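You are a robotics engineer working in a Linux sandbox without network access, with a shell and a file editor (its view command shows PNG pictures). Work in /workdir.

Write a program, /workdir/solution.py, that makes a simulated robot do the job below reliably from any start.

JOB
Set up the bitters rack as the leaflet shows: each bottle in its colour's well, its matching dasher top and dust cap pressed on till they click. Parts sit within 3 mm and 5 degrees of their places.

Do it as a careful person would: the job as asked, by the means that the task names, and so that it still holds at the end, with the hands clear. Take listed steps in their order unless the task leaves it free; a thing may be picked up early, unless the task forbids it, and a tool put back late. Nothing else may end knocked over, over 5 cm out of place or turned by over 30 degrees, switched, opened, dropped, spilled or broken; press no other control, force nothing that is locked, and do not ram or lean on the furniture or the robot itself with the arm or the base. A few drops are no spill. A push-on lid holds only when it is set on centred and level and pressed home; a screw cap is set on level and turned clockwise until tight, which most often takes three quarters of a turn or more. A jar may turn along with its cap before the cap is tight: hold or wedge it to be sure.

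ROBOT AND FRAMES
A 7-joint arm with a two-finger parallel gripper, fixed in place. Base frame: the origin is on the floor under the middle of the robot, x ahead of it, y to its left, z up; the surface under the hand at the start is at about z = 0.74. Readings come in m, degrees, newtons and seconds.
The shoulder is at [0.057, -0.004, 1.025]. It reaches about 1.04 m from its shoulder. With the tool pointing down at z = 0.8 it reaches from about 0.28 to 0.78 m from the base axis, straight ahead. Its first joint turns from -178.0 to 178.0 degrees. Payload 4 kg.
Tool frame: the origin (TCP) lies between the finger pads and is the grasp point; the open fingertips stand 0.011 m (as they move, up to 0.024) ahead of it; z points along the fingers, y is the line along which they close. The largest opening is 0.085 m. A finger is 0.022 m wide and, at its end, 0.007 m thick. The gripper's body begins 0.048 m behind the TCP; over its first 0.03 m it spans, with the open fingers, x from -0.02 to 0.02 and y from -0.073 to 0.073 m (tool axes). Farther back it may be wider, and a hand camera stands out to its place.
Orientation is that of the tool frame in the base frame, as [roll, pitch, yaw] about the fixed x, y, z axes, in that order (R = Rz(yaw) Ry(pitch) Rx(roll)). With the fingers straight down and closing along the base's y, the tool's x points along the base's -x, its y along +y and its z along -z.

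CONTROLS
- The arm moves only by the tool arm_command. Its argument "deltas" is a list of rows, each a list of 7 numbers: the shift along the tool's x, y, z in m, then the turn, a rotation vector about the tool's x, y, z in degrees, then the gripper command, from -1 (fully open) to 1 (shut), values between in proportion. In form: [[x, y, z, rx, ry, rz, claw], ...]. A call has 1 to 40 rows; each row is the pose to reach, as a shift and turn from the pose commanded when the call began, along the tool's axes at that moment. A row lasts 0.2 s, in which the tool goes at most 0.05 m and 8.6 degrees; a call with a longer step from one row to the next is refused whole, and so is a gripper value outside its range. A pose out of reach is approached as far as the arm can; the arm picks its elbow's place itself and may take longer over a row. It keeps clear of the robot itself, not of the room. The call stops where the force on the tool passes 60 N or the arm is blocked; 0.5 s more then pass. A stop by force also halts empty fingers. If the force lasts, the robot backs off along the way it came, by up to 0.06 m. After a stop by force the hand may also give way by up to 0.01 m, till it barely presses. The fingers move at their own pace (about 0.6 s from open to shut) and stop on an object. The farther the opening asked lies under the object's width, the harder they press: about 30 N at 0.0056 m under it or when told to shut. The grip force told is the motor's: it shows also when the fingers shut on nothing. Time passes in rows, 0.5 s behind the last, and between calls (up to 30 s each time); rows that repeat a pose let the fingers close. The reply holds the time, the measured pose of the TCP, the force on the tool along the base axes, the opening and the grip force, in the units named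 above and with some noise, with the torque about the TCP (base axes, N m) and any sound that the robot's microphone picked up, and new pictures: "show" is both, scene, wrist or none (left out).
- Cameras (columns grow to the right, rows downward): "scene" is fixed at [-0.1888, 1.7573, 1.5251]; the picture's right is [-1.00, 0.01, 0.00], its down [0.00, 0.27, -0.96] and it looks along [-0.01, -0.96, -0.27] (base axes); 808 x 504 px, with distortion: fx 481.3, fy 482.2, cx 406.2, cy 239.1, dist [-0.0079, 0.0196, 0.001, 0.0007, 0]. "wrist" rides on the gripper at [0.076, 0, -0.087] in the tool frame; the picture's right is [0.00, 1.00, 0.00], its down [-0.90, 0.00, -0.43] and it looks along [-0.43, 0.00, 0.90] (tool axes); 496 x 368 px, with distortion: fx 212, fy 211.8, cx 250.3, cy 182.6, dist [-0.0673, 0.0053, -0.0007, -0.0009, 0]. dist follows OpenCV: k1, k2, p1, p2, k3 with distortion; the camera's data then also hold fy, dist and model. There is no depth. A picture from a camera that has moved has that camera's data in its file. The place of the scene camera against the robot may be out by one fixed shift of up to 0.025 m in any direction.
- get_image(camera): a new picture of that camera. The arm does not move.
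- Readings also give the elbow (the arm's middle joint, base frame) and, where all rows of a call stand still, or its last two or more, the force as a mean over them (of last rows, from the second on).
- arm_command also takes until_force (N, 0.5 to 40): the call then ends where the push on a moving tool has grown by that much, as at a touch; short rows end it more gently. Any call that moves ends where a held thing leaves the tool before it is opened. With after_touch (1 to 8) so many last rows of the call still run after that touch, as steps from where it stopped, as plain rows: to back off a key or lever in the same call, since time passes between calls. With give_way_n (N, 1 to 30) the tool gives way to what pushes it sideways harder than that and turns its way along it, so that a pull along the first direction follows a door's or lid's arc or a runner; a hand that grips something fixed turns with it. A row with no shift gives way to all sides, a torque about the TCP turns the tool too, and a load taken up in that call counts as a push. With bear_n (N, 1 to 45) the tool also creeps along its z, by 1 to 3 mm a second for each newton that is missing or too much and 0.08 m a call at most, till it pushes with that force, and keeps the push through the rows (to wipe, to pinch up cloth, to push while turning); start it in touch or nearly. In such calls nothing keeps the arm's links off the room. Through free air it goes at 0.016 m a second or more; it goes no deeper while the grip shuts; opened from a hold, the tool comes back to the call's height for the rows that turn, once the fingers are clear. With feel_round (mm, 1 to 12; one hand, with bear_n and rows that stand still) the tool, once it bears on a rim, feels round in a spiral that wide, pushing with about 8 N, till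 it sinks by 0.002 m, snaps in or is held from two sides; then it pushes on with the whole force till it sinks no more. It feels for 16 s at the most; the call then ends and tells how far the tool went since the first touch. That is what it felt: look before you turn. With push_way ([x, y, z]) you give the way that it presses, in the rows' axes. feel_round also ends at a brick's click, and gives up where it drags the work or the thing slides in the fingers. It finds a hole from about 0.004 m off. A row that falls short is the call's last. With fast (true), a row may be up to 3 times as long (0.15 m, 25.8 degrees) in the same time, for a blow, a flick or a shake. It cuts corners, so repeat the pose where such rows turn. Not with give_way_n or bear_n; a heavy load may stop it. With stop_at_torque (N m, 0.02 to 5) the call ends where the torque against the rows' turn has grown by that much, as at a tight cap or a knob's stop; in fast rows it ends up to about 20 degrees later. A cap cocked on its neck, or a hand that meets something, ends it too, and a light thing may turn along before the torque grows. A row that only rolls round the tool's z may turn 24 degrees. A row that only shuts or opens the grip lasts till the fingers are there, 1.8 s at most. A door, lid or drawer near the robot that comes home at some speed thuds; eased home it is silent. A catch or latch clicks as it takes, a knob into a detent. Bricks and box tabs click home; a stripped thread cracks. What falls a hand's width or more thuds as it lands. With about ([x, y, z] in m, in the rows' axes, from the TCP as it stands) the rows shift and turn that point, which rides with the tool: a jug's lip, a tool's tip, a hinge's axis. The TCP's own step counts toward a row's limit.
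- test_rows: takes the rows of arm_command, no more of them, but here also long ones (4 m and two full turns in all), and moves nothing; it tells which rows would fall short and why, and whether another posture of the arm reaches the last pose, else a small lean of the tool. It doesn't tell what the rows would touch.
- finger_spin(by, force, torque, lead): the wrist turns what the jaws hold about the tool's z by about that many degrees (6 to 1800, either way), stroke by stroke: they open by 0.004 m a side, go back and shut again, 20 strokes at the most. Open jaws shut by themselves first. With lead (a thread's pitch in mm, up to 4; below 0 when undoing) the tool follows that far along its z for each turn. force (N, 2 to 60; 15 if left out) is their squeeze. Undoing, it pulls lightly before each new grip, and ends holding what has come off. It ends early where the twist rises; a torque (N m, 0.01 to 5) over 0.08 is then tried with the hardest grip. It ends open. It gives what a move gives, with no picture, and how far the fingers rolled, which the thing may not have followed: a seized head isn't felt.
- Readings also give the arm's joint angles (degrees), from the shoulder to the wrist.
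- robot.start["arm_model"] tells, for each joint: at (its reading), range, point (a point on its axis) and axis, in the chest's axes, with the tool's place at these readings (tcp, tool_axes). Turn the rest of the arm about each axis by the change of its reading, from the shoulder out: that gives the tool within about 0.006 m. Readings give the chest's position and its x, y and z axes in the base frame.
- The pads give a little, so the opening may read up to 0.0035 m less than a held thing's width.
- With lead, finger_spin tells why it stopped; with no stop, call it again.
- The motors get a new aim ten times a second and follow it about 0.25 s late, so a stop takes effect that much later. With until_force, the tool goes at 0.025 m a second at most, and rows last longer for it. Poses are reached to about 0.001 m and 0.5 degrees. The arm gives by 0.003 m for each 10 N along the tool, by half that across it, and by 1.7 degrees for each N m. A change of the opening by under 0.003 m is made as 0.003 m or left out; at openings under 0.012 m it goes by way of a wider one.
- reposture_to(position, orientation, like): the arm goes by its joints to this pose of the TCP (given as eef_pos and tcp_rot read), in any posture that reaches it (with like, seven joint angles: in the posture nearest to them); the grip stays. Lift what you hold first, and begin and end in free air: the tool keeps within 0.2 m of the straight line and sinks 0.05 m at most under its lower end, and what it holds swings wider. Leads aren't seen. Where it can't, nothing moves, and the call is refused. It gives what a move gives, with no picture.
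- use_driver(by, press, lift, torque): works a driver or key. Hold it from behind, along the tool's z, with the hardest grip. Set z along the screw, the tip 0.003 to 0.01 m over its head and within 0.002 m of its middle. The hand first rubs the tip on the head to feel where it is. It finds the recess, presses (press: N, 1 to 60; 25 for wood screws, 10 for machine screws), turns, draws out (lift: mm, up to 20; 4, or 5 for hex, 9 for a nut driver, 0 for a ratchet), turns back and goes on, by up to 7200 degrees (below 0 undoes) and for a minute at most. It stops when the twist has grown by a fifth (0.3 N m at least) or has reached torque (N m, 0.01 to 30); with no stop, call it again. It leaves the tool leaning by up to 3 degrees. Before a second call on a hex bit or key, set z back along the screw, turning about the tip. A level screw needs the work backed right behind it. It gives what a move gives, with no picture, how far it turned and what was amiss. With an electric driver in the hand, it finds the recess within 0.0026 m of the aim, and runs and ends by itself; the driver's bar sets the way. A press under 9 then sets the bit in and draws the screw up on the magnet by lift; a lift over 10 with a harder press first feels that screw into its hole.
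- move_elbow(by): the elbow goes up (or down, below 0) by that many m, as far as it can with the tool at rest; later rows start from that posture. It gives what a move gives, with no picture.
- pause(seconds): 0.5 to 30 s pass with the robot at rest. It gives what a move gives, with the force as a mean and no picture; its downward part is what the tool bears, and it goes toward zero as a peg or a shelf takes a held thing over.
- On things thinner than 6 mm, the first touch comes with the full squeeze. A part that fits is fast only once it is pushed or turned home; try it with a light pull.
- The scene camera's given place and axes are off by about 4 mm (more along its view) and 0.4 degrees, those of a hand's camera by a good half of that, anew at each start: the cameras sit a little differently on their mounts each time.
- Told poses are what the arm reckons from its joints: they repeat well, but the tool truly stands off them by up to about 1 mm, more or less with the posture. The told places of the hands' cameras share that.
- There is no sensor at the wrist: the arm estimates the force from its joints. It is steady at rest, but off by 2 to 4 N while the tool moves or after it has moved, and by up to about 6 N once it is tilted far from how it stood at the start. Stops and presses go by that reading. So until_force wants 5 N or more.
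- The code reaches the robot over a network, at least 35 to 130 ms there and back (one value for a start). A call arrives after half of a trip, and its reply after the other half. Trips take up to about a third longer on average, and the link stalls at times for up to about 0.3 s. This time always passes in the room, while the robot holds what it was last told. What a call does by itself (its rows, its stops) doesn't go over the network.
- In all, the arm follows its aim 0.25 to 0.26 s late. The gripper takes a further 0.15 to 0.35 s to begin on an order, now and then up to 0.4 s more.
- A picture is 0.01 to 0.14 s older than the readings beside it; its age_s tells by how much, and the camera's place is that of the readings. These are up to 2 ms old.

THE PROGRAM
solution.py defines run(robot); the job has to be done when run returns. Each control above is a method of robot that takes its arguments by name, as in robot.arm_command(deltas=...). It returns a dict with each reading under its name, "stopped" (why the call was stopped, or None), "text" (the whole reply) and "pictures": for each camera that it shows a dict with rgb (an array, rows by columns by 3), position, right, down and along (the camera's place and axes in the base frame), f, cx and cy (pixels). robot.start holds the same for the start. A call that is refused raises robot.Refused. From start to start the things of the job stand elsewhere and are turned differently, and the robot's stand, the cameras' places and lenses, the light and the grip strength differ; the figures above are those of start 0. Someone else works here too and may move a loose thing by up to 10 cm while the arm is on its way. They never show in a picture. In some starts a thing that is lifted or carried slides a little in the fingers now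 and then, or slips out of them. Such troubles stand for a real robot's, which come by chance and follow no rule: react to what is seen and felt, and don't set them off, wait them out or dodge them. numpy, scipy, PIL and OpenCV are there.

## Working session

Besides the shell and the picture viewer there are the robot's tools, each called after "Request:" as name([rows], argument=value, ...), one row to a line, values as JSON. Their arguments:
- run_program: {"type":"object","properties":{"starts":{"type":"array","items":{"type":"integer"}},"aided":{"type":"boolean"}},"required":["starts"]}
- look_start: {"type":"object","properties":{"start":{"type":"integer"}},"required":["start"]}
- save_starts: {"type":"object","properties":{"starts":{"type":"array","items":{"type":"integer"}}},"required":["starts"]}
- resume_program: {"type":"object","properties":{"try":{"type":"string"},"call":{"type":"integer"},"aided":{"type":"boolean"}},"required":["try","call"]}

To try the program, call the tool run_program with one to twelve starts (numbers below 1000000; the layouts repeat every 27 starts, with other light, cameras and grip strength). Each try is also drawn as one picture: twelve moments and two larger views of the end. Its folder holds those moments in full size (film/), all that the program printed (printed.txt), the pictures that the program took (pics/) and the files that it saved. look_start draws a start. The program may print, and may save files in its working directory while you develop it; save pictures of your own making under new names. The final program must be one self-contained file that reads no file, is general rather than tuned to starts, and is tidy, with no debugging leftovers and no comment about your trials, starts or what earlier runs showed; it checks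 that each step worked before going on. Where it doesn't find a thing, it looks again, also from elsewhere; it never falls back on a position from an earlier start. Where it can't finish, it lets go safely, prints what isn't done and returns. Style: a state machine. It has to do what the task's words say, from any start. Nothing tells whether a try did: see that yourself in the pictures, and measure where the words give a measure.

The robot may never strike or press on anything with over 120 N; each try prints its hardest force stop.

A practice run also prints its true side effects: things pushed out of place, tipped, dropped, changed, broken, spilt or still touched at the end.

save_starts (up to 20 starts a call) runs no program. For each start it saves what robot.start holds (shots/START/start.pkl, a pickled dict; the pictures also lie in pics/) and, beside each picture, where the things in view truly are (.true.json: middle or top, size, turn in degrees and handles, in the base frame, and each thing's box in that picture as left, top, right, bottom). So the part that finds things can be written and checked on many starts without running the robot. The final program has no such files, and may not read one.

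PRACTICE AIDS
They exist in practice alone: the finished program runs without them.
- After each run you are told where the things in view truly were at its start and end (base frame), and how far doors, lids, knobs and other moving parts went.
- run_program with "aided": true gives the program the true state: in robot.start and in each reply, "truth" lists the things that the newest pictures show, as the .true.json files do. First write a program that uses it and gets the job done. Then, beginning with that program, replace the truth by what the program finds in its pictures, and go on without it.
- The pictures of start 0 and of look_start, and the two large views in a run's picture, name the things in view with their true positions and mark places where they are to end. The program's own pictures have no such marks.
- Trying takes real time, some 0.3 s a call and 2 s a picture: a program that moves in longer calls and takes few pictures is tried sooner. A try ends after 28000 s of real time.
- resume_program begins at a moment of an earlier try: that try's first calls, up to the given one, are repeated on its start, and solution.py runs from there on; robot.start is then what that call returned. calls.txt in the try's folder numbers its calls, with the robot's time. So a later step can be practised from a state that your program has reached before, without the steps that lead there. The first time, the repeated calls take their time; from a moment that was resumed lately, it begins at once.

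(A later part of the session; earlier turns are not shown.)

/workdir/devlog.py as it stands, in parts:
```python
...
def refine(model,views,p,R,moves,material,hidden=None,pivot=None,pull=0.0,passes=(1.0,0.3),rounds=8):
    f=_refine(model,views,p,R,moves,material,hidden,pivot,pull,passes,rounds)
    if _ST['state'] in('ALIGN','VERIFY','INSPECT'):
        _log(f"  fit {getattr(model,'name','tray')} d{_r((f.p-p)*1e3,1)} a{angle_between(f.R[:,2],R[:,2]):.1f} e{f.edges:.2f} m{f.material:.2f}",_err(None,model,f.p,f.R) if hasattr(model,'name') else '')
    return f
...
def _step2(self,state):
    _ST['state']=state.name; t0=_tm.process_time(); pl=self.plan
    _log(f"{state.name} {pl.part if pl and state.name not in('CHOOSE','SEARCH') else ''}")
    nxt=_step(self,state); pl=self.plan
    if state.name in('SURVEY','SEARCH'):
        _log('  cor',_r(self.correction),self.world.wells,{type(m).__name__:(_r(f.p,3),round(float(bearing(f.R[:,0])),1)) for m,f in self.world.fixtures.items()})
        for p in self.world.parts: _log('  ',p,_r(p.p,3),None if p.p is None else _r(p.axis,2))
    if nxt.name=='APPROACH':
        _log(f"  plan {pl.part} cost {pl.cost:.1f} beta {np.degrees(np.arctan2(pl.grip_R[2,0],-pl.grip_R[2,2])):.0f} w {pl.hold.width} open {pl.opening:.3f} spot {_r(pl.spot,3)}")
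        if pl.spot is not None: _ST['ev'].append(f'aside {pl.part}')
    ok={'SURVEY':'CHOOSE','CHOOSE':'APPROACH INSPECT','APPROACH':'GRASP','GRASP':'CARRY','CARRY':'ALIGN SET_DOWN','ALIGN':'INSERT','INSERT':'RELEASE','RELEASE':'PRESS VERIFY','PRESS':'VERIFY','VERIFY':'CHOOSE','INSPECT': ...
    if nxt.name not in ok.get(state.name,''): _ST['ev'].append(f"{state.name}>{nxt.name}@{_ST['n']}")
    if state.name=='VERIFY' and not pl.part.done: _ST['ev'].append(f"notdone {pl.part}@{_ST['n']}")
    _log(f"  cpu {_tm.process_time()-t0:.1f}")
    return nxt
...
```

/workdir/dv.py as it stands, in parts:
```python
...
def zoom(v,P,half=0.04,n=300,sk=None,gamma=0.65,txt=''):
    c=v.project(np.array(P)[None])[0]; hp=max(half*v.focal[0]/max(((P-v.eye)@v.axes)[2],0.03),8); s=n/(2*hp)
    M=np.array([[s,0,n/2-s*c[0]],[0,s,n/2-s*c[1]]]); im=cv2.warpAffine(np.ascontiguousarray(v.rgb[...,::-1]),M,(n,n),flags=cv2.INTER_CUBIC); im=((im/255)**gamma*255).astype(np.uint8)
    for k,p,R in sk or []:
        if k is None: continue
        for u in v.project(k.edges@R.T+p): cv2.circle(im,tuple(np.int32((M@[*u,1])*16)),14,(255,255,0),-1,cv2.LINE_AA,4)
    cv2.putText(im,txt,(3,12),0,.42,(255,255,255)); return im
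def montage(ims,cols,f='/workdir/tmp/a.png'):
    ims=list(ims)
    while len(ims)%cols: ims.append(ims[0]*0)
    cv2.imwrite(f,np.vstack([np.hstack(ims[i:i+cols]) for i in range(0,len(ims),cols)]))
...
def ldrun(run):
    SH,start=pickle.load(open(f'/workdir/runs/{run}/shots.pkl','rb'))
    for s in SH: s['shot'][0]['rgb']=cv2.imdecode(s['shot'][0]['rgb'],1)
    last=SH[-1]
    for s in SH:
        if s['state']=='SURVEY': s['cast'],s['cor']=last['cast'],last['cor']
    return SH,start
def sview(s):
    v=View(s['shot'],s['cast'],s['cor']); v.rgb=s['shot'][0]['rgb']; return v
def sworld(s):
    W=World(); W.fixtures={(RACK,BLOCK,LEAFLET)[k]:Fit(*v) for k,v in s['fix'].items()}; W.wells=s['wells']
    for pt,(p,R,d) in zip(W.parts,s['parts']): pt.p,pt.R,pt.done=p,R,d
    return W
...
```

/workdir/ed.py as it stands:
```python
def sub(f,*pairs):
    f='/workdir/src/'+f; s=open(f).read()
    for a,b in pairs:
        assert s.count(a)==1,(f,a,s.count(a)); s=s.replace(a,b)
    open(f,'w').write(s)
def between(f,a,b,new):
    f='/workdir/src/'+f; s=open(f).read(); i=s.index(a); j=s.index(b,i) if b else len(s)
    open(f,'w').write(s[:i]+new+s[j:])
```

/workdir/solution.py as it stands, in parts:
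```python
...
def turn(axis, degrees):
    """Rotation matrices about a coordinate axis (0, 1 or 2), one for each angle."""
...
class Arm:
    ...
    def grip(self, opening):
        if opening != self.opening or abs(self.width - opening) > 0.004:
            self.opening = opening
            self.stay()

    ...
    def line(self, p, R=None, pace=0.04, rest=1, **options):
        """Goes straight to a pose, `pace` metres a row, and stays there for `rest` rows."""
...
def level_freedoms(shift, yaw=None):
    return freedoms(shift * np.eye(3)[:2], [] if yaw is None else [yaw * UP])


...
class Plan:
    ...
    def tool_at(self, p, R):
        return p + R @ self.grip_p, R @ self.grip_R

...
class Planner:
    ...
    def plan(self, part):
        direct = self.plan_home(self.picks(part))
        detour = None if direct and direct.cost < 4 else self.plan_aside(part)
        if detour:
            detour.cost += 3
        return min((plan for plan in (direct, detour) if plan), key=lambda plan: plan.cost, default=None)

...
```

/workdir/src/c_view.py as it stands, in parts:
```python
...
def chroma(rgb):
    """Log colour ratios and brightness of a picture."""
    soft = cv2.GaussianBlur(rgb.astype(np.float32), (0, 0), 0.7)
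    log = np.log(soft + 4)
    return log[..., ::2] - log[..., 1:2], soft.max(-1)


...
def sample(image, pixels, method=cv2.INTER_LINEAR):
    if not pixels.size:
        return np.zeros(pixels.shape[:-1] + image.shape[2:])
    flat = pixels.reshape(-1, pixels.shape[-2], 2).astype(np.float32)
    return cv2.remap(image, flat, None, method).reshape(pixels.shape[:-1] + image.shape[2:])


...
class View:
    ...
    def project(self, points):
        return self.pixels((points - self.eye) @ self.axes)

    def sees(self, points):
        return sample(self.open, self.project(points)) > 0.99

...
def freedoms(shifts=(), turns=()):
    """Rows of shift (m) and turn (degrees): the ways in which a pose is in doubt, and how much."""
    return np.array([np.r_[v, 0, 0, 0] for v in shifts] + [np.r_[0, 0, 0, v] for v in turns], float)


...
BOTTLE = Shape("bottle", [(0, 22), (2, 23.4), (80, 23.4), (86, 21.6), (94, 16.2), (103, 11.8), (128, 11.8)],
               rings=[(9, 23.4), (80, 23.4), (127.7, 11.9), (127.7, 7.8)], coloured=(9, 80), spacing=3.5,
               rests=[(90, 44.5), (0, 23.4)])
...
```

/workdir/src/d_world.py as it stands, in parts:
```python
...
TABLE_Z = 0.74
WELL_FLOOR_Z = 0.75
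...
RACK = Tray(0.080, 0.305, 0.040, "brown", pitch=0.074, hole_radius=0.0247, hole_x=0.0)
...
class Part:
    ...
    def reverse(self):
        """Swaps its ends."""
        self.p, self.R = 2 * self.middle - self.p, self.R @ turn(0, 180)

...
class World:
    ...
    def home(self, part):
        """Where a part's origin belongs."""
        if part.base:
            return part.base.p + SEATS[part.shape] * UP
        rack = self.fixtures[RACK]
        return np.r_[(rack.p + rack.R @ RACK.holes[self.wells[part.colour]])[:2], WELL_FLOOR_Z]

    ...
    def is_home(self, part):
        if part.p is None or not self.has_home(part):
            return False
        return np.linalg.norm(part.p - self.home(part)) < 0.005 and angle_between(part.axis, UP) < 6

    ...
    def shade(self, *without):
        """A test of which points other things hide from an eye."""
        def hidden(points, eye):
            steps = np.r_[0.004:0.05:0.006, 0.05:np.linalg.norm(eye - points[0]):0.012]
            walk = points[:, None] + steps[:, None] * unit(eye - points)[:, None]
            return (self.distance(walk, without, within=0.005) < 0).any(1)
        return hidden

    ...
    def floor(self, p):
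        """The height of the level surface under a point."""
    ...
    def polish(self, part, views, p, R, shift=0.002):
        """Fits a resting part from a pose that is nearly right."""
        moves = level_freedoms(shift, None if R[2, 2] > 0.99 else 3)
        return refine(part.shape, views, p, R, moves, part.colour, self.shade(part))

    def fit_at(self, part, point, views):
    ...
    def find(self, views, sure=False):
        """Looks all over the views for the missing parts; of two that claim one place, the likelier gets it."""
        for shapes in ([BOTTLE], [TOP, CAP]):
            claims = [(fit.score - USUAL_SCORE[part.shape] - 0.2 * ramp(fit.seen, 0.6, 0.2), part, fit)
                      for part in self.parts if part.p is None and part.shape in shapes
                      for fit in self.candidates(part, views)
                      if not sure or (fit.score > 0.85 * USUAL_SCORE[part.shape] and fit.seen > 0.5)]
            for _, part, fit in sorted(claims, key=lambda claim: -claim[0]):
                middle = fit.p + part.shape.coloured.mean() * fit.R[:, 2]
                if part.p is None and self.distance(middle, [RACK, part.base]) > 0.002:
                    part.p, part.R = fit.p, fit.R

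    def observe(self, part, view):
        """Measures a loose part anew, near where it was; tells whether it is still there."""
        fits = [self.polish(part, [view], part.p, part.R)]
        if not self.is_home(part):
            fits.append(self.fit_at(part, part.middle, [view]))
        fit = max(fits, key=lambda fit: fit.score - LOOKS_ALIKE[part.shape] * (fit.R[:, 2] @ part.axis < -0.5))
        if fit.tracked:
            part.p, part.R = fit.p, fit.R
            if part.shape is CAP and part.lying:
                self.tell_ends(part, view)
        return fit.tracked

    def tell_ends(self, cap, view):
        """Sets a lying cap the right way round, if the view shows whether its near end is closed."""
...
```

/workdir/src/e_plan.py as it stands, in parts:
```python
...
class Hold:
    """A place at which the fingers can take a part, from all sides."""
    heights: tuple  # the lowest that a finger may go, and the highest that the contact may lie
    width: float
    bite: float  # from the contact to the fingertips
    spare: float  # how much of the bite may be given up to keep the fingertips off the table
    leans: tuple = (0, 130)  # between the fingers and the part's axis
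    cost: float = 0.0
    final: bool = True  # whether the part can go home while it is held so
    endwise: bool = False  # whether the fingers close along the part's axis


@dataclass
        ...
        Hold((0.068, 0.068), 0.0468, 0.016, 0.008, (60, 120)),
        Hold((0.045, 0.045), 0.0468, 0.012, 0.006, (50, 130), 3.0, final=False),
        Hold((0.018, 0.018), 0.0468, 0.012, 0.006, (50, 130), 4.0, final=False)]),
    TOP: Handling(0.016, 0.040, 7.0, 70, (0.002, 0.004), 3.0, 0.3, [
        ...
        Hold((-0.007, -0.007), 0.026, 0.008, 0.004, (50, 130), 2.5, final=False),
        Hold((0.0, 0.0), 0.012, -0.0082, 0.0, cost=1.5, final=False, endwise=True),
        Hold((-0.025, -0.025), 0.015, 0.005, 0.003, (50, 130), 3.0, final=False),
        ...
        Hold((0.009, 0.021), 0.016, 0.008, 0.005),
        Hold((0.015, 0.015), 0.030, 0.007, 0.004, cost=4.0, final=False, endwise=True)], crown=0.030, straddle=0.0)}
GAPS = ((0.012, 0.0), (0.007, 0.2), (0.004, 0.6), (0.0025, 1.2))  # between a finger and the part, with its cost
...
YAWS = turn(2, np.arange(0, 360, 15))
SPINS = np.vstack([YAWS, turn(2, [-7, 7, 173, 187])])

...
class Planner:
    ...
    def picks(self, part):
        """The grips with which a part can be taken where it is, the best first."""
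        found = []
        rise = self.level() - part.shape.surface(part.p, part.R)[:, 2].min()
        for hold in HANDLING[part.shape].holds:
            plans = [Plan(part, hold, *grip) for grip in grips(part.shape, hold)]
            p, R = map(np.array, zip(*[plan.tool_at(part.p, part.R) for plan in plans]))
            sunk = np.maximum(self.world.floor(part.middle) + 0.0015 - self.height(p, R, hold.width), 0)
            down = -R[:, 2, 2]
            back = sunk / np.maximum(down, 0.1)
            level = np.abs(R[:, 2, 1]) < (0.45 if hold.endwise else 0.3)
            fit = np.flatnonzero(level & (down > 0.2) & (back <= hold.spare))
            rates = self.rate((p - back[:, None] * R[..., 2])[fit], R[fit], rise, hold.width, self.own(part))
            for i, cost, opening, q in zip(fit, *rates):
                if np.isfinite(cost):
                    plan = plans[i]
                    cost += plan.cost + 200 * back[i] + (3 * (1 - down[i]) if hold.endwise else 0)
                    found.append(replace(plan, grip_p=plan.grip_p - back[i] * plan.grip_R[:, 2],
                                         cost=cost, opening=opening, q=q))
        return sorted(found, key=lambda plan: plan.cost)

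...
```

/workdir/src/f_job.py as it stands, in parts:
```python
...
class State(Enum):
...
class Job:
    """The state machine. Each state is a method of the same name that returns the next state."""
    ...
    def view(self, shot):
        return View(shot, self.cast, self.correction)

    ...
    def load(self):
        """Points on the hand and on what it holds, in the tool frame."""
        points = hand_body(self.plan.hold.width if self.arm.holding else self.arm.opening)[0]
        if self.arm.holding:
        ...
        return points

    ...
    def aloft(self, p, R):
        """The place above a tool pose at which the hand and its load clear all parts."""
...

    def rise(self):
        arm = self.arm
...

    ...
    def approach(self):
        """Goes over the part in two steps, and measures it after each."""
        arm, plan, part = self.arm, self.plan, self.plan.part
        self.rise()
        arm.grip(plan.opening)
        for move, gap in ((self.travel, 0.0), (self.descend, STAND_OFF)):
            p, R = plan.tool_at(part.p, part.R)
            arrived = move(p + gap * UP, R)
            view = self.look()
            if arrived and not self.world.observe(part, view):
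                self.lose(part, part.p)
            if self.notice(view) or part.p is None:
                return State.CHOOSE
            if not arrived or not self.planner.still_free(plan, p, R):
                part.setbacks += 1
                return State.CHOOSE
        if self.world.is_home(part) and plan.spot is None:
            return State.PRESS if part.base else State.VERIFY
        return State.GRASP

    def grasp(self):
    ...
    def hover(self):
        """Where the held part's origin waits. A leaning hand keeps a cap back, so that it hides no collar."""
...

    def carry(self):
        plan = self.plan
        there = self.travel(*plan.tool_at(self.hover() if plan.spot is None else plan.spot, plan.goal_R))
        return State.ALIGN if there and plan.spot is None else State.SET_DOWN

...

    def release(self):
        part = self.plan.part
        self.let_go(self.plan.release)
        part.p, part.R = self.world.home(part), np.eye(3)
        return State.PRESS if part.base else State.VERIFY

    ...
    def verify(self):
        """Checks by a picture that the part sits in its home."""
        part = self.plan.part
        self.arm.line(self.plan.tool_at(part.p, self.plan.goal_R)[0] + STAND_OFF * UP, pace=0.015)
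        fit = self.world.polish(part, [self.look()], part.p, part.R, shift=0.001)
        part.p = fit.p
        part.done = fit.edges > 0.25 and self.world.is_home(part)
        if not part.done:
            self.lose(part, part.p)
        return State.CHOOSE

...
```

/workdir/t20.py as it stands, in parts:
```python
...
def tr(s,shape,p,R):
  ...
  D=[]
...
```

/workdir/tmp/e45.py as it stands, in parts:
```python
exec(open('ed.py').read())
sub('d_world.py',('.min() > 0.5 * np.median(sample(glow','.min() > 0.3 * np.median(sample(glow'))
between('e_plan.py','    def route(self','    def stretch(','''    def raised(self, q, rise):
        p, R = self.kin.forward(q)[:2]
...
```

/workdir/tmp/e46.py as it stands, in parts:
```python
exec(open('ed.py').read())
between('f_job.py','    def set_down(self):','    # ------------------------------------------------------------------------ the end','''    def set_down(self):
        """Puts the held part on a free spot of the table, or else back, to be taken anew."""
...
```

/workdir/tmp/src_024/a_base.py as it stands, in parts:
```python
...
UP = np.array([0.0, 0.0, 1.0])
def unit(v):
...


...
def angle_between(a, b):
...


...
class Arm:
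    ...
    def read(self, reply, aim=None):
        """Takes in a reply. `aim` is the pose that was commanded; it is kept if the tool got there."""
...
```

```bash
cd /workdir; cat > tmp/e47.py <<'E'
exec(open('ed.py').read())
sub('e_plan.py',('''    endwise: bool = False  # whether the fingers close along the part's axis
''','''    endwise: bool = False  # whether the fingers close along the part's axis
    slant: float = 0.3  # the sine of the most by which one finger may stand over the other
'''),
('''(50, 130), 3.0, final=False),
        Hold((0.018, 0.018), 0.0468, 0.012, 0.006, (50, 130), 4.0, final=False)]),''','''(50, 130), 3.0, final=False, slant=0.45),
        Hold((0.018, 0.018), 0.0468, 0.012, 0.006, (50, 130), 4.0, final=False, slant=0.45)]),'''),
('cost=1.5, final=False, endwise=True)','cost=1.5, final=False, endwise=True, slant=0.45)'),
('''cost=4.0, final=False, endwise=True)], crown=0.030, straddle=0.0)}''','''cost=4.0, final=False, endwise=True, slant=0.45)],
        crown=0.030, straddle=0.0)}'''),
('(0.45 if hold.endwise else 0.3)','hold.slant'),
('[-7, 7, 173, 187]','[-23, -7, 7, 23, 157, 173, 187, 203]'))
sub('d_world.py',('''                self.tell_ends(part, view)
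        return fit.tracked
''','''                self.tell_ends(part, view)
        return fit.tracked or fits[0].seen < 0.35
'''),('''tells whether it is still there."""''','''tells whether it may still be there."""'''))
E
python3 -c "exec(open('tmp/e47.py').read())"; cat > t39.py <<'E'
from dv import *
D=[]
for run in sorted(glob.glob('runs/02[0-9]_*')):
    try: SH,_=ldrun(run[5:])
    except Exception as e: continue
    for i,s in enumerate(SH):
        if s['state']=='APPROACH' and s['plan'] and s['plan'][0]%3==2:
            p,R,_=s['parts'][s['plan'][0]]
            if p is not None and abs(R[2,2])<0.5 and s['shot'][1][2]<0.86: D.append((run[5:],i,s))
pickle.dump(D,open('tmp/lycap.pkl','wb')); print(len(D))
E
python3 t39.py; cat > t43.py <<'E'
from dv import *
D=pickle.load(open('tmp/lycap.pkl','rb')); ims=[]
for k,(run,i,s) in enumerate(D):
    W=sworld(s); v=sview(s); pt=W.parts[s['plan'][0]]; out=[]; ratios,br=chroma(v.rgb); L=np.dstack([ratios,np.log(br+4)])
    for rev in (0,1):
        pt.p,pt.R,_=s['parts'][s['plan'][0]]
        if rev: pt.reverse()
        a=W.polish(pt,[v],pt.p,pt.R); pt.p,pt.R=a.p,a.R
        facing=unit(v.eye-pt.middle)@pt.axis; o=np.sign(facing)*pt.axis; side=unit(np.cross(o,UP))
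        end=pt.middle+np.linspace(0.012,0.016,5)[:,None]*o
        c=sample(L,v.project(end)); rim=(sample(L,v.project(end+0.006*side))+sample(L,v.project(end-0.006*side)))/2
        body=np.median(sample(L,v.project(pt.middle+0.008*UP+np.linspace(0,0.01,5)[:,None]*o)),0)
        out.append(f"{(c-rim)[:,2].min():.2f} {(c-rim)[:,2].max():.2f} b{(c-body)[:,2].min():.2f} {(c-body)[:4,2].max():.2f}")
    print(k,round(abs(facing),2),out)
    ims.append(zoom(v,pt.middle,0.024,110,txt=f"{k}"))
montage(ims,9)
E
python3 t43.py
```

```text
22
0 0.29 ['-0.20 0.31 b-0.20 0.16', '-0.11 0.27 b-0.35 0.19']
1 0.61 ['-0.56 0.49 b-0.92 -0.34', '-0.91 -0.34 b-1.06 -0.17']
2 0.5 ['0.10 0.29 b-0.19 0.07', '0.07 0.11 b0.05 0.13']
3 0.62 ['-0.61 0.02 b0.31 0.42', '0.01 0.17 b0.43 0.56']
4 0.51 ['0.03 0.15 b-0.13 0.11', '0.08 0.25 b-0.02 0.18']
5 0.61 ['-0.24 0.36 b-0.35 0.78', '-1.56 -0.17 b-1.65 -0.11']
6 0.61 ['-0.67 -0.03 b-0.66 0.51', '-1.45 -0.35 b-1.54 -0.32']
7 0.61 ['-0.28 -0.01 b-0.32 0.57', '-1.07 -0.28 b-1.29 -0.22']
8 0.61 ['0.22 0.33 b0.18 0.72', '-1.29 0.26 b-1.29 -0.46']
9 0.61 ['0.02 0.39 b-0.02 0.54', '-1.10 0.44 b-1.16 -0.14']
10 0.61 ['0.01 0.18 b0.19 0.55', '-1.30 0.27 b-1.21 -0.19']
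11 0.6 ['0.12 0.35 b0.28 0.62', '-0.87 0.11 b-0.97 0.10']
12 0.5 ['0.03 0.24 b-0.33 0.01', '0.06 0.14 b-0.02 0.15']
13 0.61 ['-0.22 0.08 b0.34 0.47', '0.02 0.08 b0.45 0.46']
14 0.61 ['-1.45 -0.06 b-2.05 -0.95', '-1.81 -0.93 b-2.52 -1.25']
15 0.5 ['-0.31 -0.11 b-0.53 -0.45', '-0.38 -0.11 b-0.55 -0.32']
16 0.61 ['-0.87 0.21 b-0.84 0.08', '-1.34 -0.66 b-1.27 -0.34']
17 0.5 ['-0.36 0.05 b-0.70 -0.46', '-0.01 0.11 b-0.44 -0.15']
18 0.49 ['-0.81 -0.03 b-1.01 0.11', '-1.20 -0.19 b-1.31 -0.22']
19 0.51 ['-0.45 -0.12 b-0.68 -0.55', '-0.14 -0.07 b-0.52 -0.13']
20 0.49 ['-0.58 -0.01 b-0.75 0.10', '-1.43 -0.17 b-1.46 -0.04']
21 0.5 ['-0.44 -0.13 b-0.74 -0.54', '-0.19 0.09 b-0.64 -0.24']
```

View /workdir/tmp/a.png

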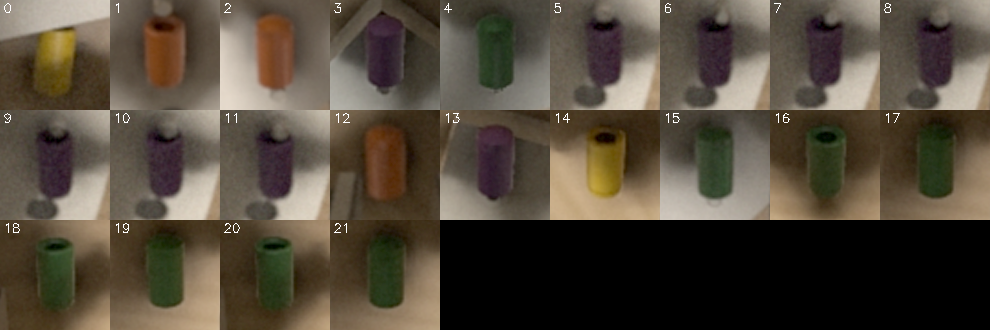

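```bash
cd /workdir; cat > tmp/e48.py <<'E'
exec(open('ed.py').read())
between('d_world.py','    def tell_ends(self','    def missing_from','''    def tell_ends(self, cap, view):
        """Sets a lying cap the right way round, by whether its near end shows the dark hole."""
        facing, trial = unit(view.eye - cap.middle) @ cap.axis, copy.copy(cap)
        if facing > 0:
            trial.reverse()
        fit = self.polish(cap, [view], trial.p, trial.R)
        mouth = fit.p + np.linspace(-0.001, 0.003, 5)[:, None] * fit.R[:, 2]
        if abs(facing) > 0.42 and view.sees(mouth).all() and not self.shade(cap)(mouth, view.eye).any():
            across = np.outer([0, -0.006, 0.006], unit(np.cross(cap.axis, UP)))
            middle, left, right = np.log(sample(view.brightness, view.project(mouth + across[:, None])) + 4)
            hollow = np.min(middle - (left + right) / 2) < -0.6
            if hollow == (facing > 0):
                cap.reverse()

''')
E
python3 -c "exec(open('tmp/e48.py').read())"; cat > t44.py <<'E'
from t20 import *
D=pickle.load(open('tmp/lycap.pkl','rb')); o=''
for k,(run,i,s) in enumerate(D):
    W=sworld(s); v=sview(s); pt=W.parts[s['plan'][0]]; o+=f' {k}'
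    for rev in (0,1):
        pt.p,pt.R,_=s['parts'][s['plan'][0]]
        if rev: pt.reverse()
        W.observe(pt,v); o+='C' if unit(v.eye-pt.middle)@pt.axis>0 else 'O'
print(o)
def wedged(W,part,view):
    moves=freedoms(np.diag([0.002,0.002,0.005]),5*np.eye(3)[:2])
    return refine(BOTTLE,[view],part.p,part.R,moves,part.colour,W.shade(part),pivot=np.r_[part.p[:2],TABLE_Z+RACK.height],passes=(1.0,0.5,0.2))
for run in ('025_start7','025_start22','025_start5','024_start5'):
  SH,_=ldrun(run)
  for i,s in enumerate(SH):
    if s['state'] in('APPROACH','VERIFY') and s['plan'][0]%3==0:
        W=sworld(s); pt=W.parts[s['plan'][0]]
        if pt.p is not None and abs(pt.p[2]-0.75)<0.004:
            v=sview(s); a=W.polish(pt,[v],pt.p,pt.R); b=wedged(W,pt,v); e=tr(s,BOTTLE,b.p,b.R)
            print(run[2:],i,s['state'][0],f"{a.edges:.2f} {a.score:.2f} | {b.edges:.2f} {b.score:.2f} tilt {angle_between(b.R[:,2],UP):.1f}",e and ((e[0]*1e3).round(0),e[1]['tilt']))
E
python3 t44.py
```

```text
 0OC 1OO 2CC 3CC 4CC 5OO 6OO 7OO 8OO 9OO 10OO 11OO 12CC 13CC 14OO 15CC 16OO 17CC 18OO 19CC 20OO 21CC
5_start7 14 V 0.57 0.83 | 0.60 0.86 tilt 0.2 (array([2., 0., 3.]), 0)
5_start7 41 V 0.54 0.78 | 0.56 0.80 tilt 1.3 (array([ 1., -2.,  0.]), 0)
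5_start7 48 A 0.49 0.61 | 0.48 0.61 tilt 2.6 (array([ 0.,  1., -3.]), 0)
5_start7 49 A 0.49 0.61 | 0.54 0.63 tilt 1.9 (array([1., 2., 0.]), 0)
5_start7 50 V 0.50 0.62 | 0.52 0.67 tilt 3.0 (array([4., 0., 1.]), 0)
5_start7 51 A 0.24 0.43 | 0.56 0.74 tilt 11.3 (array([ 1., -1.,  2.]), 11)
5_start7 52 A 0.25 0.39 | 0.58 0.75 tilt 11.1 (array([ 1., -1.,  2.]), 11)
5_start7 53 V 0.28 0.45 | 0.59 0.78 tilt 11.2 (array([ 1., -0.,  2.]), 11)
5_start7 86 A 0.27 0.45 | 0.59 0.73 tilt 12.5 (array([ 0., -0., -1.]), 11)
5_start7 87 A 0.24 0.42 | 0.60 0.77 tilt 11.7 (array([ 0., -1.,  1.]), 11)
5_start7 109 A 0.32 0.44 | 0.58 0.73 tilt 11.9 (array([ 3.,  0., -1.]), 9)
5_start7 110 A 0.29 0.44 | 0.58 0.73 tilt 11.4 (array([ 3., -0.,  0.]), 9)
5_start7 111 A 0.27 0.43 | 0.57 0.73 tilt 9.5 (array([1., 0., 2.]), 9)
5_start7 112 V 0.29 0.41 | 0.58 0.74 tilt 9.8 (array([1., 0., 1.]), 9)
5_start7 162 A 0.34 0.49 | 0.57 0.72 tilt 10.6 (array([ 0.,  0., -2.]), 9)
5_start7 163 A 0.31 0.49 | 0.54 0.69 tilt 9.7 (array([1., 0., 1.]), 9)
5_start22 14 V 0.53 0.78 | 0.57 0.81 tilt 0.6 (array([ 1., -1.,  2.]), 0)
5_start22 21 V 0.52 0.68 | 0.55 0.72 tilt 2.8 (array([ 4., -1.,  0.]), 0)
5_start22 25 V 0.58 0.82 | 0.61 0.85 tilt 0.2 (array([2., 0., 3.]), 0)
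5_start22 37 A 0.54 0.62 | 0.55 0.65 tilt 1.8 (array([ 1., -1., -1.]), 0)
5_start22 38 A 0.53 0.62 | 0.54 0.64 tilt 1.8 (array([ 2., -1., -1.]), 0)
5_start22 39 V 0.55 0.64 | 0.56 0.66 tilt 1.0 (array([ 1., -1.,  1.]), 0)
5_start5 19 V 0.55 0.80 | 0.56 0.80 tilt 1.8 (array([ 1., -0., -3.]), 0)
5_start5 26 V 0.51 0.70 | 0.54 0.72 tilt 1.0 (array([-3.,  2.,  1.]), 0)
5_start5 27 A 0.51 0.63 | 0.53 0.65 tilt 2.6 (array([ 1.,  1., -3.]), 0)
5_start5 28 A 0.50 0.62 | 0.51 0.63 tilt 0.7 (array([ 1., -1.,  1.]), 0)
5_start5 29 V 0.51 0.62 | 0.52 0.64 tilt 0.8 (array([ 0., -1.,  0.]), 0)
5_start5 36 V 0.53 0.77 | 0.54 0.80 tilt 2.9 (array([-2.,  1., -1.]), 0)
4_start5 43 A 0.53 0.76 | 0.53 0.75 tilt 2.2 (array([ 1.,  1., -3.]), 0)
4_start5 44 A 0.54 0.79 | 0.54 0.79 tilt 1.8 (array([ 1., -0., -2.]), 0)
4_start5 45 V 0.55 0.80 | 0.56 0.82 tilt 1.6 (array([ 1., -0., -2.]), 0)
4_start5 49 V 0.48 0.66 | 0.52 0.69 tilt 0.9 (array([-1.,  2.,  1.]), 0)
```

```bash
cd /workdir; cat > tmp/e49.py <<'E'
exec(open('ed.py').read())
sub('d_world.py',('''        """Fits a resting part from a pose that is nearly right."""
        moves = level_freedoms(shift, None if R[2, 2] > 0.99 else 3)
        return refine(part.shape, views, p, R, moves, part.colour, self.shade(part))
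''','''        """Fits a resting part from a pose that is nearly right. A bottle may be stuck askew in a well."""
        moves = level_freedoms(shift, None if R[2, 2] > 0.99 else 3)
        fit = refine(part.shape, views, p, R, moves, part.colour, self.shade(part))
        if part.shape is BOTTLE and fit.edges < 0.45 and p[2] < TABLE_Z + RACK.height and self.floor(p) == WELL_FLOOR_Z:
            moves = freedoms(np.diag([0.002, 0.002, 0.005]), 5 * np.eye(3)[:2])
            askew = refine(BOTTLE, views, p, R, moves, part.colour, self.shade(part),
                           pivot=np.r_[p[:2], TABLE_Z + RACK.height], passes=(1.0, 0.5, 0.2))
            if askew.edges > max(fit.edges + 0.12, 0.45):
                return askew
        return fit
'''))
sub('f_job.py',('''        if self.world.is_home(part) and plan.spot is None:
            return State.PRESS if part.base else State.VERIFY
        return State.GRASP
''','''        return State.RELEASE if self.world.is_home(part) and plan.spot is None else State.GRASP
'''),
('''    def release(self):
''','''    def release(self):
        """Leaves the part in its home."""
'''),
('''        part.p = fit.p
        part.done''','''        part.p, part.R = fit.p, fit.R
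        part.done'''),
('''    def carry(self):
''','''    def carry(self):
        """Takes the part over its home, or over the spot where it is to wait."""
'''))
E
python3 -c "exec(open('tmp/e49.py').read())"; cat > stress.py <<'E'

# ======================= practice only: drops parts on purpose
_RND=np.random.default_rng(); _DROPPED=set(); _PD={'bottle':0.6,'dasher top':0.4,'dust cap':0.5}
def _drop(arm):
    _DROPPED.add(_ST['job'].plan.part); _ST['ev'].append(f"D{str(_ST['job'].plan.part).split()[0][0]}{_ST['job'].plan.part.shape.name[-3]}@{_ST['n']}"); arm.holding=False; arm.grip(arm.width+0.012); raise Slip
_carry=Job.carry
def _carry3(self):
    arm,part=self.arm,self.plan.part; _ST['job']=self
    if part not in _DROPPED and _RND.random()<_PD[part.shape.name]:
        high=self.aloft(arm.p,arm.R); p=arm.p+_RND.uniform(0.2,1)*(high-arm.p); R=arm.R
        if _RND.random()<0.4:
            self.rise(); to=self.plan.tool_at(self.hover() if self.plan.spot is None else self.plan.spot,self.plan.goal_R)[0]
            p=arm.p+_RND.uniform(0,0.5)*(to-arm.p)*[1,1,0]; R=arm.R@turn(0,_RND.normal()*3)@turn(1,_RND.normal()*6); p=self.aloft(p,R)
        arm.line(p,R,pace=0.025); _drop(arm)
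    return _carry(self)
Job.carry=_carry3
E
sed -i "s/'APPROACH':'GRASP'/'APPROACH':'GRASP'/" devlog.py; cat src/*.py devlog.py stress.py > solution.py; python3 -c "import ast;ast.parse(open('solution.py').read())"
```

```text
(no output)
```

Request:
run_program(starts=[1,4,7,11,13,19,22,26], aided=true)

```text
start 1: the program ran to its end; ended at 936 s after 416 calls; force stops 0; side effects: none; picture: runs/026_start1/film.png
truly, at the start (base frame, m): bitters bottle middle [0.527, 0.008, 0.804], turned -28.0 degrees; bitters bottle middle [0.701, 0.055, 0.804], turned -19.0 degrees; bitters bottle middle [0.812, 0.276, 0.804], turned 21.0 degrees; bitters bottle middle [0.539, 0.24, 0.804], turned 127.0 degrees; dasher top middle [0.435, -0.028, 0.756], turned 137.0 degrees; dust cap middle [0.572, -0.263, 0.777], turned -86.0 degrees; dasher top middle [0.437, -0.296, 0.753], turned -140.0 degrees; dust cap middle [0.575, -0.311, 0.777], turned -86.0 degrees; dasher top middle [0.513, -0.439, 0.753], turned -4.0 degrees; dust cap middle [0.578, -0.359, 0.777], turned -86.0 degrees; dasher top middle [0.54, -0.134, 0.753], turned -96.0 degrees; dust cap middle [0.569, -0.215, 0.777], turned -86.0 degrees; drying block middle [0.604, -0.285, 0.756], turned -86.0 degrees; leaflet middle [0.829, -0.331, 0.873], turned -77.0 degrees
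truly, at the end (base frame, m): bitters bottle middle [0.562, -0.076, 0.763], turned 4.0 degrees; bitters bottle middle [0.63, 0.048, 0.814], turned -12.0 degrees; bitters bottle middle [0.631, -0.027, 0.814], turned -119.0 degrees; bitters bottle middle [0.63, -0.1, 0.814], turned 131.0 degrees; dust cap middle [0.572, -0.263, 0.777], turned -86.0 degrees; dasher top middle [0.63, 0.048, 0.888], turned 161.0 degrees; dust cap middle [0.63, 0.048, 0.905], turned -88.0 degrees; dasher top middle [0.631, -0.027, 0.888], turned -145.0 degrees; dust cap middle [0.631, -0.027, 0.905], turned -48.0 degrees; dasher top middle [0.63, -0.1, 0.888], turned 112.0 degrees; dust cap middle [0.63, -0.1, 0.905], turned -89.0 degrees
Not done: orange bottle, orange dasher top, orange dust cap
cpu 221 Dgt@36; Dot@72; lose purpleT in SEARCH; Dyt@105; lose orangeB in CHOOSE; CHOOSE>CHOOSE@163; aside orangeB; aside orangeB; lose orangeB in CHOOSE; CHOOSE>CHOOSE@195; Dgt@235; APPROACH>CHOOSE@244; Dyc@329; aside yellowC

start 4: the program ran to its end; ended at 1211 s after 587 calls; force stops 0; side effects: bitters yellow broken; bitters green was dropped, not set down; bitters orange was dropped, not set down; bitters purple was dropped, not set down; picture: runs/026_start4/film.png
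truly, at the start (base frame, m): bitters bottle middle [0.467, 0.222, 0.804], turned 17.0 degrees; bitters bottle middle [0.694, 0.305, 0.804], turned -77.0 degrees; bitters bottle middle [0.555, 0.289, 0.804], turned 60.0 degrees; bitters bottle middle [0.629, 0.392, 0.804], turned 93.0 degrees; dasher top middle [0.429, -0.475, 0.755], turned -74.0 degrees; dust cap middle [0.592, -0.312, 0.777], turned -85.0 degrees; dasher top middle [0.45, -0.101, 0.753], turned -29.0 degrees; dust cap middle [0.596, -0.36, 0.777], turned -85.0 degrees; dasher top middle [0.554, -0.174, 0.753], turned 143.0 degrees; dust cap middle [0.601, -0.407, 0.777], turned -85.0 degrees; dasher top middle [0.324, -0.269, 0.753], turned -53.0 degrees; dust cap middle [0.588, -0.264, 0.777], turned -85.0 degrees; drying block middle [0.624, -0.333, 0.756], turned -85.0 degrees; leaflet middle [0.855, -0.24, 0.873], turned -81.0 degrees
truly, at the end (base frame, m): bitters bottle middle [0.63, 0.071, 0.814], turned 9.0 degrees; bitters bottle middle [0.63, -0.002, 0.814], turned -91.0 degrees; bitters bottle middle [2.744, -2.846, -59.967], turned -176.0 degrees; bitters bottle middle [0.63, -0.15, 0.814], turned 92.0 degrees; dasher top middle [0.63, 0.071, 0.888], turned -148.0 degrees; dust cap middle [0.63, 0.071, 0.905], turned 107.0 degrees; dasher top middle [0.63, -0.002, 0.888], turned -151.0 degrees; dust cap middle [0.63, -0.002, 0.905], turned -74.0 degrees; dasher top middle [0.411, 0.313, 0.753], turned -51.0 degrees; dust cap middle [0.6, -0.407, 0.777], turned -85.0 degrees; dasher top middle [0.63, -0.15, 0.888], turned -136.0 degrees; dust cap middle [0.63, -0.15, 0.905], turned -76.0 degrees; drying block middle [0.624, -0.333, 0.756], turned -85.0 degrees; leaflet middle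 [0.855, -0.24, 0.873], turned -81.0 degrees
Not done: yellow bottle, yellow dasher top, yellow dust cap
cpu 264 Dot@37; Dyt@51; ALIGN>SET_DOWN@77; lose yellowB in SET_DOWN; Dpt@153; ALIGN>CARRY@174; Dgt@194; aside yellowT; lose yellowB in CHOOSE; CHOOSE>CHOOSE@307; lose yellowB in CHOOSE; CHOOSE>CHOOSE@358; refused@396; Dot@427; Dpc@469; Dgc@485; Doc@501

start 7: the program ran to its end; ended at 864 s after 415 calls; force stops 0; side effects: none; picture: runs/026_start7/film.png
truly, at the start (base frame, m): bitters bottle middle [0.581, 0.084, 0.804], turned -101.0 degrees; bitters bottle middle [0.583, 0.195, 0.804], turned -167.0 degrees; bitters bottle middle [0.401, -0.152, 0.804], turned -18.0 degrees; bitters bottle middle [0.379, -0.057, 0.804], turned 163.0 degrees; dasher top middle [0.745, -0.077, 0.756], turned -95.0 degrees; dust cap middle [0.576, -0.463, 0.777], turned -101.0 degrees; dasher top middle [0.509, -0.333, 0.753], turned 20.0 degrees; dust cap middle [0.567, -0.51, 0.777], turned -101.0 degrees; dasher top middle [0.652, -0.351, 0.753], turned 44.0 degrees; dust cap middle [0.558, -0.557, 0.777], turned -101.0 degrees; dasher top middle [0.346, -0.539, 0.753], turned -171.0 degrees; dust cap middle [0.585, -0.415, 0.777], turned -101.0 degrees
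truly, at the end (base frame, m): bitters bottle middle [0.629, -0.029, 0.814], turned -109.0 degrees; bitters bottle middle [0.63, -0.102, 0.814], turned 93.0 degrees; bitters bottle middle [0.63, -0.177, 0.814], turned -14.0 degrees; bitters bottle middle [0.63, -0.251, 0.814], turned 109.0 degrees; dasher top middle [0.629, -0.029, 0.888], turned -91.0 degrees; dust cap middle [0.629, -0.029, 0.905], turned -115.0 degrees; dasher top middle [0.63, -0.102, 0.888], turned -164.0 degrees; dust cap middle [0.63, -0.102, 0.905], turned -40.0 degrees; dasher top middle [0.63, -0.177, 0.888], turned -153.0 degrees; dust cap middle [0.63, -0.177, 0.905], turned -42.0 degrees; dasher top middle [0.63, -0.251, 0.888], turned -120.0 degrees; dust cap middle [0.63, -0.251, 0.905], turned -105.0 degrees
The rack is set up.
cpu 202 Dot@36; Dgt@78; Dyt@115; Dpt@130; refused@272; Dpc@304

start 11: the program ran to its end; ended at 1080 s after 487 calls; force stops 0; side effects: none; picture: runs/026_start11/film.png
truly, at the start (base frame, m): bitters bottle middle [0.825, 0.226, 0.804], turned -153.0 degrees; bitters bottle middle [0.566, 0.099, 0.804], turned 99.0 degrees; bitters bottle middle [0.637, 0.342, 0.804], turned -1.0 degrees; bitters bottle middle [0.387, 0.316, 0.804], turned 8.0 degrees; dasher top middle [0.575, -0.397, 0.756], turned -136.0 degrees; dust cap middle [0.575, -0.191, 0.777], turned -106.0 degrees; dasher top middle [0.455, -0.02, 0.753], turned -36.0 degrees; dust cap middle [0.562, -0.237, 0.777], turned -106.0 degrees; dasher top middle [0.54, -0.03, 0.753], turned -131.0 degrees; dust cap middle [0.549, -0.283, 0.777], turned -106.0 degrees; dasher top middle [0.465, -0.313, 0.753], turned 52.0 degrees; dust cap middle [0.588, -0.144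, 0.777], turned -106.0 degrees; drying block middle [0.598, -0.222, 0.756], turned -106.0 degrees
truly, at the end (base frame, m): bitters bottle middle [0.63, 0.171, 0.814], turned 87.0 degrees; bitters bottle middle [0.63, 0.096, 0.814], turned 80.0 degrees; bitters bottle middle [0.631, 0.023, 0.814], turned 0.0 degrees; bitters bottle middle [0.631, -0.051, 0.814], turned -78.0 degrees; dasher top middle [0.63, 0.171, 0.888], turned 39.0 degrees; dust cap middle [0.63, 0.171, 0.905], turned -91.0 degrees; dasher top middle [0.63, 0.096, 0.888], turned -9.0 degrees; dust cap middle [0.63, 0.096, 0.905], turned -90.0 degrees; dasher top middle [0.631, 0.023, 0.888], turned -31.0 degrees; dust cap middle [0.631, 0.023, 0.905], turned -106.0 degrees; dasher top middle [0.631, -0.051, 0.888], turned -149.0 degrees; dust cap middle [0.631, -0.051, 0.905], turned 69.0 degrees; drying block middle [0.597, -0.222, 0.756], turned -106.0 degrees
The rack is set up.
cpu 259 Dgt@36; Dpt@97; Dot@118; aside orangeB; Dot@195; Dgt@242; aside yellowT; Dyt@285; Dpc@355; Dyc@371; APPROACH>CHOOSE@454

start 13: the program ran to its end; ended at 959 s after 443 calls; force stops 0; side effects: none; picture: runs/026_start13/film.png
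truly, at the start (base frame, m): bitters bottle middle [0.658, 0.323, 0.804], turned -78.0 degrees; bitters bottle middle [0.848, 0.34, 0.804], turned 58.0 degrees; bitters bottle middle [0.714, 0.038, 0.804], turned -169.0 degrees; bitters bottle middle [0.592, 0.497, 0.804], turned -165.0 degrees; dasher top middle [0.656, -0.308, 0.756], turned 105.0 degrees; dust cap middle [0.452, -0.199, 0.777], turned -113.0 degrees; dasher top middle [0.512, -0.477, 0.753], turned 110.0 degrees; dust cap middle [0.433, -0.244, 0.777], turned -113.0 degrees; dust cap middle [0.414, -0.288, 0.777], turned -113.0 degrees; dasher top middle [0.424, -0.383, 0.753], turned 161.0 degrees; dust cap middle [0.47, -0.155, 0.777], turned -113.0 degrees; drying block middle [0.47, -0.233, 0.756], turned -113.0 degrees
truly, at the end (base frame, m): bitters bottle middle [0.631, 0.121, 0.814], turned -78.0 degrees; bitters bottle middle [0.63, 0.048, 0.814], turned 33.0 degrees; bitters bottle middle [0.63, -0.027, 0.814], turned -168.0 degrees; bitters bottle middle [0.631, -0.101, 0.814], turned 105.0 degrees; dasher top middle [0.631, 0.121, 0.888], turned 106.0 degrees; dust cap middle [0.631, 0.121, 0.905], turned -113.0 degrees; dasher top middle [0.63, 0.048, 0.888], turned 165.0 degrees; dust cap middle [0.63, 0.048, 0.906], turned -113.0 degrees; dasher top middle [0.63, -0.027, 0.888], turned -117.0 degrees; dust cap middle [0.63, -0.027, 0.905], turned -119.0 degrees; dasher top middle [0.631, -0.101, 0.888], turned 139.0 degrees; dust cap middle [0.631, -0.101, 0.905], turned -113.0 degrees; drying block middle [0.47, -0.233, 0.756], turned -113.0 degrees
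The rack is set up.
cpu 194 Dgt@96; aside greenB; aside greenB; Dpt@197; Dyt@245; aside purpleT; Dyc@336

start 19: the program ran to its end; ended at 969 s after 442 calls; force stops 0; side effects: none; picture: runs/026_start19/film.png
truly, at the start (base frame, m): bitters bottle middle [0.675, 0.438, 0.804], turned 101.0 degrees; bitters bottle middle [0.399, 0.058, 0.804], turned -156.0 degrees; bitters bottle middle [0.569, 0.45, 0.804], turned -65.0 degrees; bitters bottle middle [0.767, 0.19, 0.804], turned -109.0 degrees; dust cap middle [0.424, -0.089, 0.777], turned -110.0 degrees; dasher top middle [0.692, 0.145, 0.753], turned -128.0 degrees; dust cap middle [0.408, -0.134, 0.777], turned -110.0 degrees; dasher top middle [0.716, -0.252, 0.753], turned 40.0 degrees; dust cap middle [0.391, -0.179, 0.777], turned -110.0 degrees; dasher top middle [0.505, -0.18, 0.753], turned 23.0 degrees; dust cap middle [0.441, -0.044, 0.777], turned -110.0 degrees; drying block middle [0.444, -0.122, 0.756], turned -110.0 degrees; leaflet middle [0.869, -0.225, 0.873], turned -91.0 degrees
truly, at the end (base frame, m): bitters bottle middle [0.631, 0.172, 0.814], turned 71.0 degrees; bitters bottle middle [0.629, 0.097, 0.814], turned 120.0 degrees; bitters bottle middle [0.629, 0.023, 0.814], turned -69.0 degrees; bitters bottle middle [0.629, -0.051, 0.814], turned -94.0 degrees; dasher top middle [0.631, 0.172, 0.888], turned 152.0 degrees; dust cap middle [0.631, 0.172, 0.905], turned 141.0 degrees; dasher top middle [0.629, 0.097, 0.888], turned 119.0 degrees; dust cap middle [0.629, 0.097, 0.905], turned -113.0 degrees; dasher top middle [0.629, 0.023, 0.888], turned -151.0 degrees; dust cap middle [0.629, 0.023, 0.905], turned -124.0 degrees; dasher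 top middle [0.629, -0.051, 0.888], turned 131.0 degrees; dust cap middle [0.629, -0.051, 0.905], turned -110.0 degrees; drying block middle [0.444, -0.121, 0.756], turned -110.0 degrees
The rack is set up.
cpu 218 aside greenT; Dgt@36; Dyt@52; Dgt@68; refused@194; aside purpleT; Dpt@268; Dyc@335; Doc@374

start 22: the program ran to its end; ended at 1099 s after 495 calls; force stops 0; side effects: none; picture: runs/026_start22/film.png
truly, at the start (base frame, m): bitters bottle middle [0.508, -0.015, 0.804], turned 1.0 degrees; bitters bottle middle [0.886, 0.05, 0.804], turned -110.0 degrees; bitters bottle middle [0.59, 0.18, 0.804], turned -93.0 degrees; bitters bottle middle [0.389, 0.116, 0.804], turned 157.0 degrees; dasher top middle [0.573, -0.218, 0.756], turned -160.0 degrees; dust cap middle [0.62, -0.403, 0.777], turned -72.0 degrees; dasher top middle [0.421, -0.273, 0.753], turned -136.0 degrees; dasher top middle [0.516, -0.315, 0.753], turned 125.0 degrees; dust cap middle [0.605, -0.358, 0.777], turned -72.0 degrees
truly, at the end (base frame, m): bitters bottle middle [0.679, 0.021, 0.814], turned 49.0 degrees; bitters bottle middle [0.679, -0.053, 0.814], turned 165.0 degrees; bitters bottle middle [0.68, -0.127, 0.814], turned 31.0 degrees; bitters bottle middle [0.68, -0.201, 0.814], turned 158.0 degrees; dasher top middle [0.679, 0.021, 0.888], turned -100.0 degrees; dust cap middle [0.679, 0.021, 0.905], turned -89.0 degrees; dasher top middle [0.679, -0.053, 0.888], turned 150.0 degrees; dust cap middle [0.679, -0.053, 0.905], turned -27.0 degrees; dasher top middle [0.68, -0.127, 0.888], turned -160.0 degrees; dust cap middle [0.68, -0.127, 0.905], turned -55.0 degrees; dasher top middle [0.68, -0.201, 0.888], turned -152.0 degrees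; dust cap middle [0.68, -0.201, 0.905], turned -73.0 degrees; drying block middle [0.655, -0.417, 0.756], turned -72.0 degrees
The rack is set up.
cpu 218 Dyt@36; INSERT>SET_DOWN@81; Dot@128; Dgt@182; Dot@219; Dpt@289; Doc@382; Dgc@399; APPROACH>CHOOSE@434

start 26: the program ran to its end; ended at 816 s after 362 calls; force stops 0; side effects: none; picture: runs/026_start26/film.png
truly, at the start (base frame, m): bitters bottle middle [0.448, 0.024, 0.804], turned -77.0 degrees; bitters bottle middle [0.426, 0.228, 0.804], turned 36.0 degrees; bitters bottle middle [0.506, 0.225, 0.804], turned 104.0 degrees; bitters bottle middle [0.708, 0.111, 0.804], turned 101.0 degrees; dasher top middle [0.746, -0.13, 0.756], turned 51.0 degrees; dasher top middle [0.453, -0.12, 0.753], turned 178.0 degrees; dasher top middle [0.65, -0.336, 0.753], turned -136.0 degrees; dust cap middle [0.492, -0.264, 0.777], turned -88.0 degrees
truly, at the end (base frame, m): bitters bottle middle [0.681, 0.021, 0.814], turned -77.0 degrees; bitters bottle middle [0.679, -0.052, 0.814], turned 68.0 degrees; bitters bottle middle [0.68, -0.128, 0.814], turned 29.0 degrees; bitters bottle middle [0.68, -0.201, 0.814], turned 71.0 degrees; dasher top middle [1.057, -0.138, 0.751], turned -13.0 degrees; dust cap middle [0.494, -0.312, 0.777], turned -88.0 degrees; dasher top middle [0.679, -0.052, 0.888], turned 120.0 degrees; dust cap middle [0.679, -0.052, 0.905], turned -99.0 degrees; dasher top middle [0.68, -0.128, 0.888], turned 18.0 degrees; dust cap middle [0.68, -0.128, 0.905], turned -73.0 degrees; dasher top middle [0.68, -0.201, 0.888], turned -134.0 degrees; dust cap middle [0.68, -0.201, 0.905], turned -88.0 degrees; drying block middle [0.525, -0.335, 0.756], turned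 -88.0 degrees
Not done: orange dasher top, orange dust cap
cpu 193 aside orangeT; Dot@36; Dgt@77; aside greenB; Dpt@152; Dyt@189; lose orangeT in CHOOSE; CHOOSE>CHOOSE@276; lose orangeT in CHOOSE; CHOOSE>CHOOSE@279; lose orangeT in CHOOSE; CHOOSE>CHOOSE@280
```

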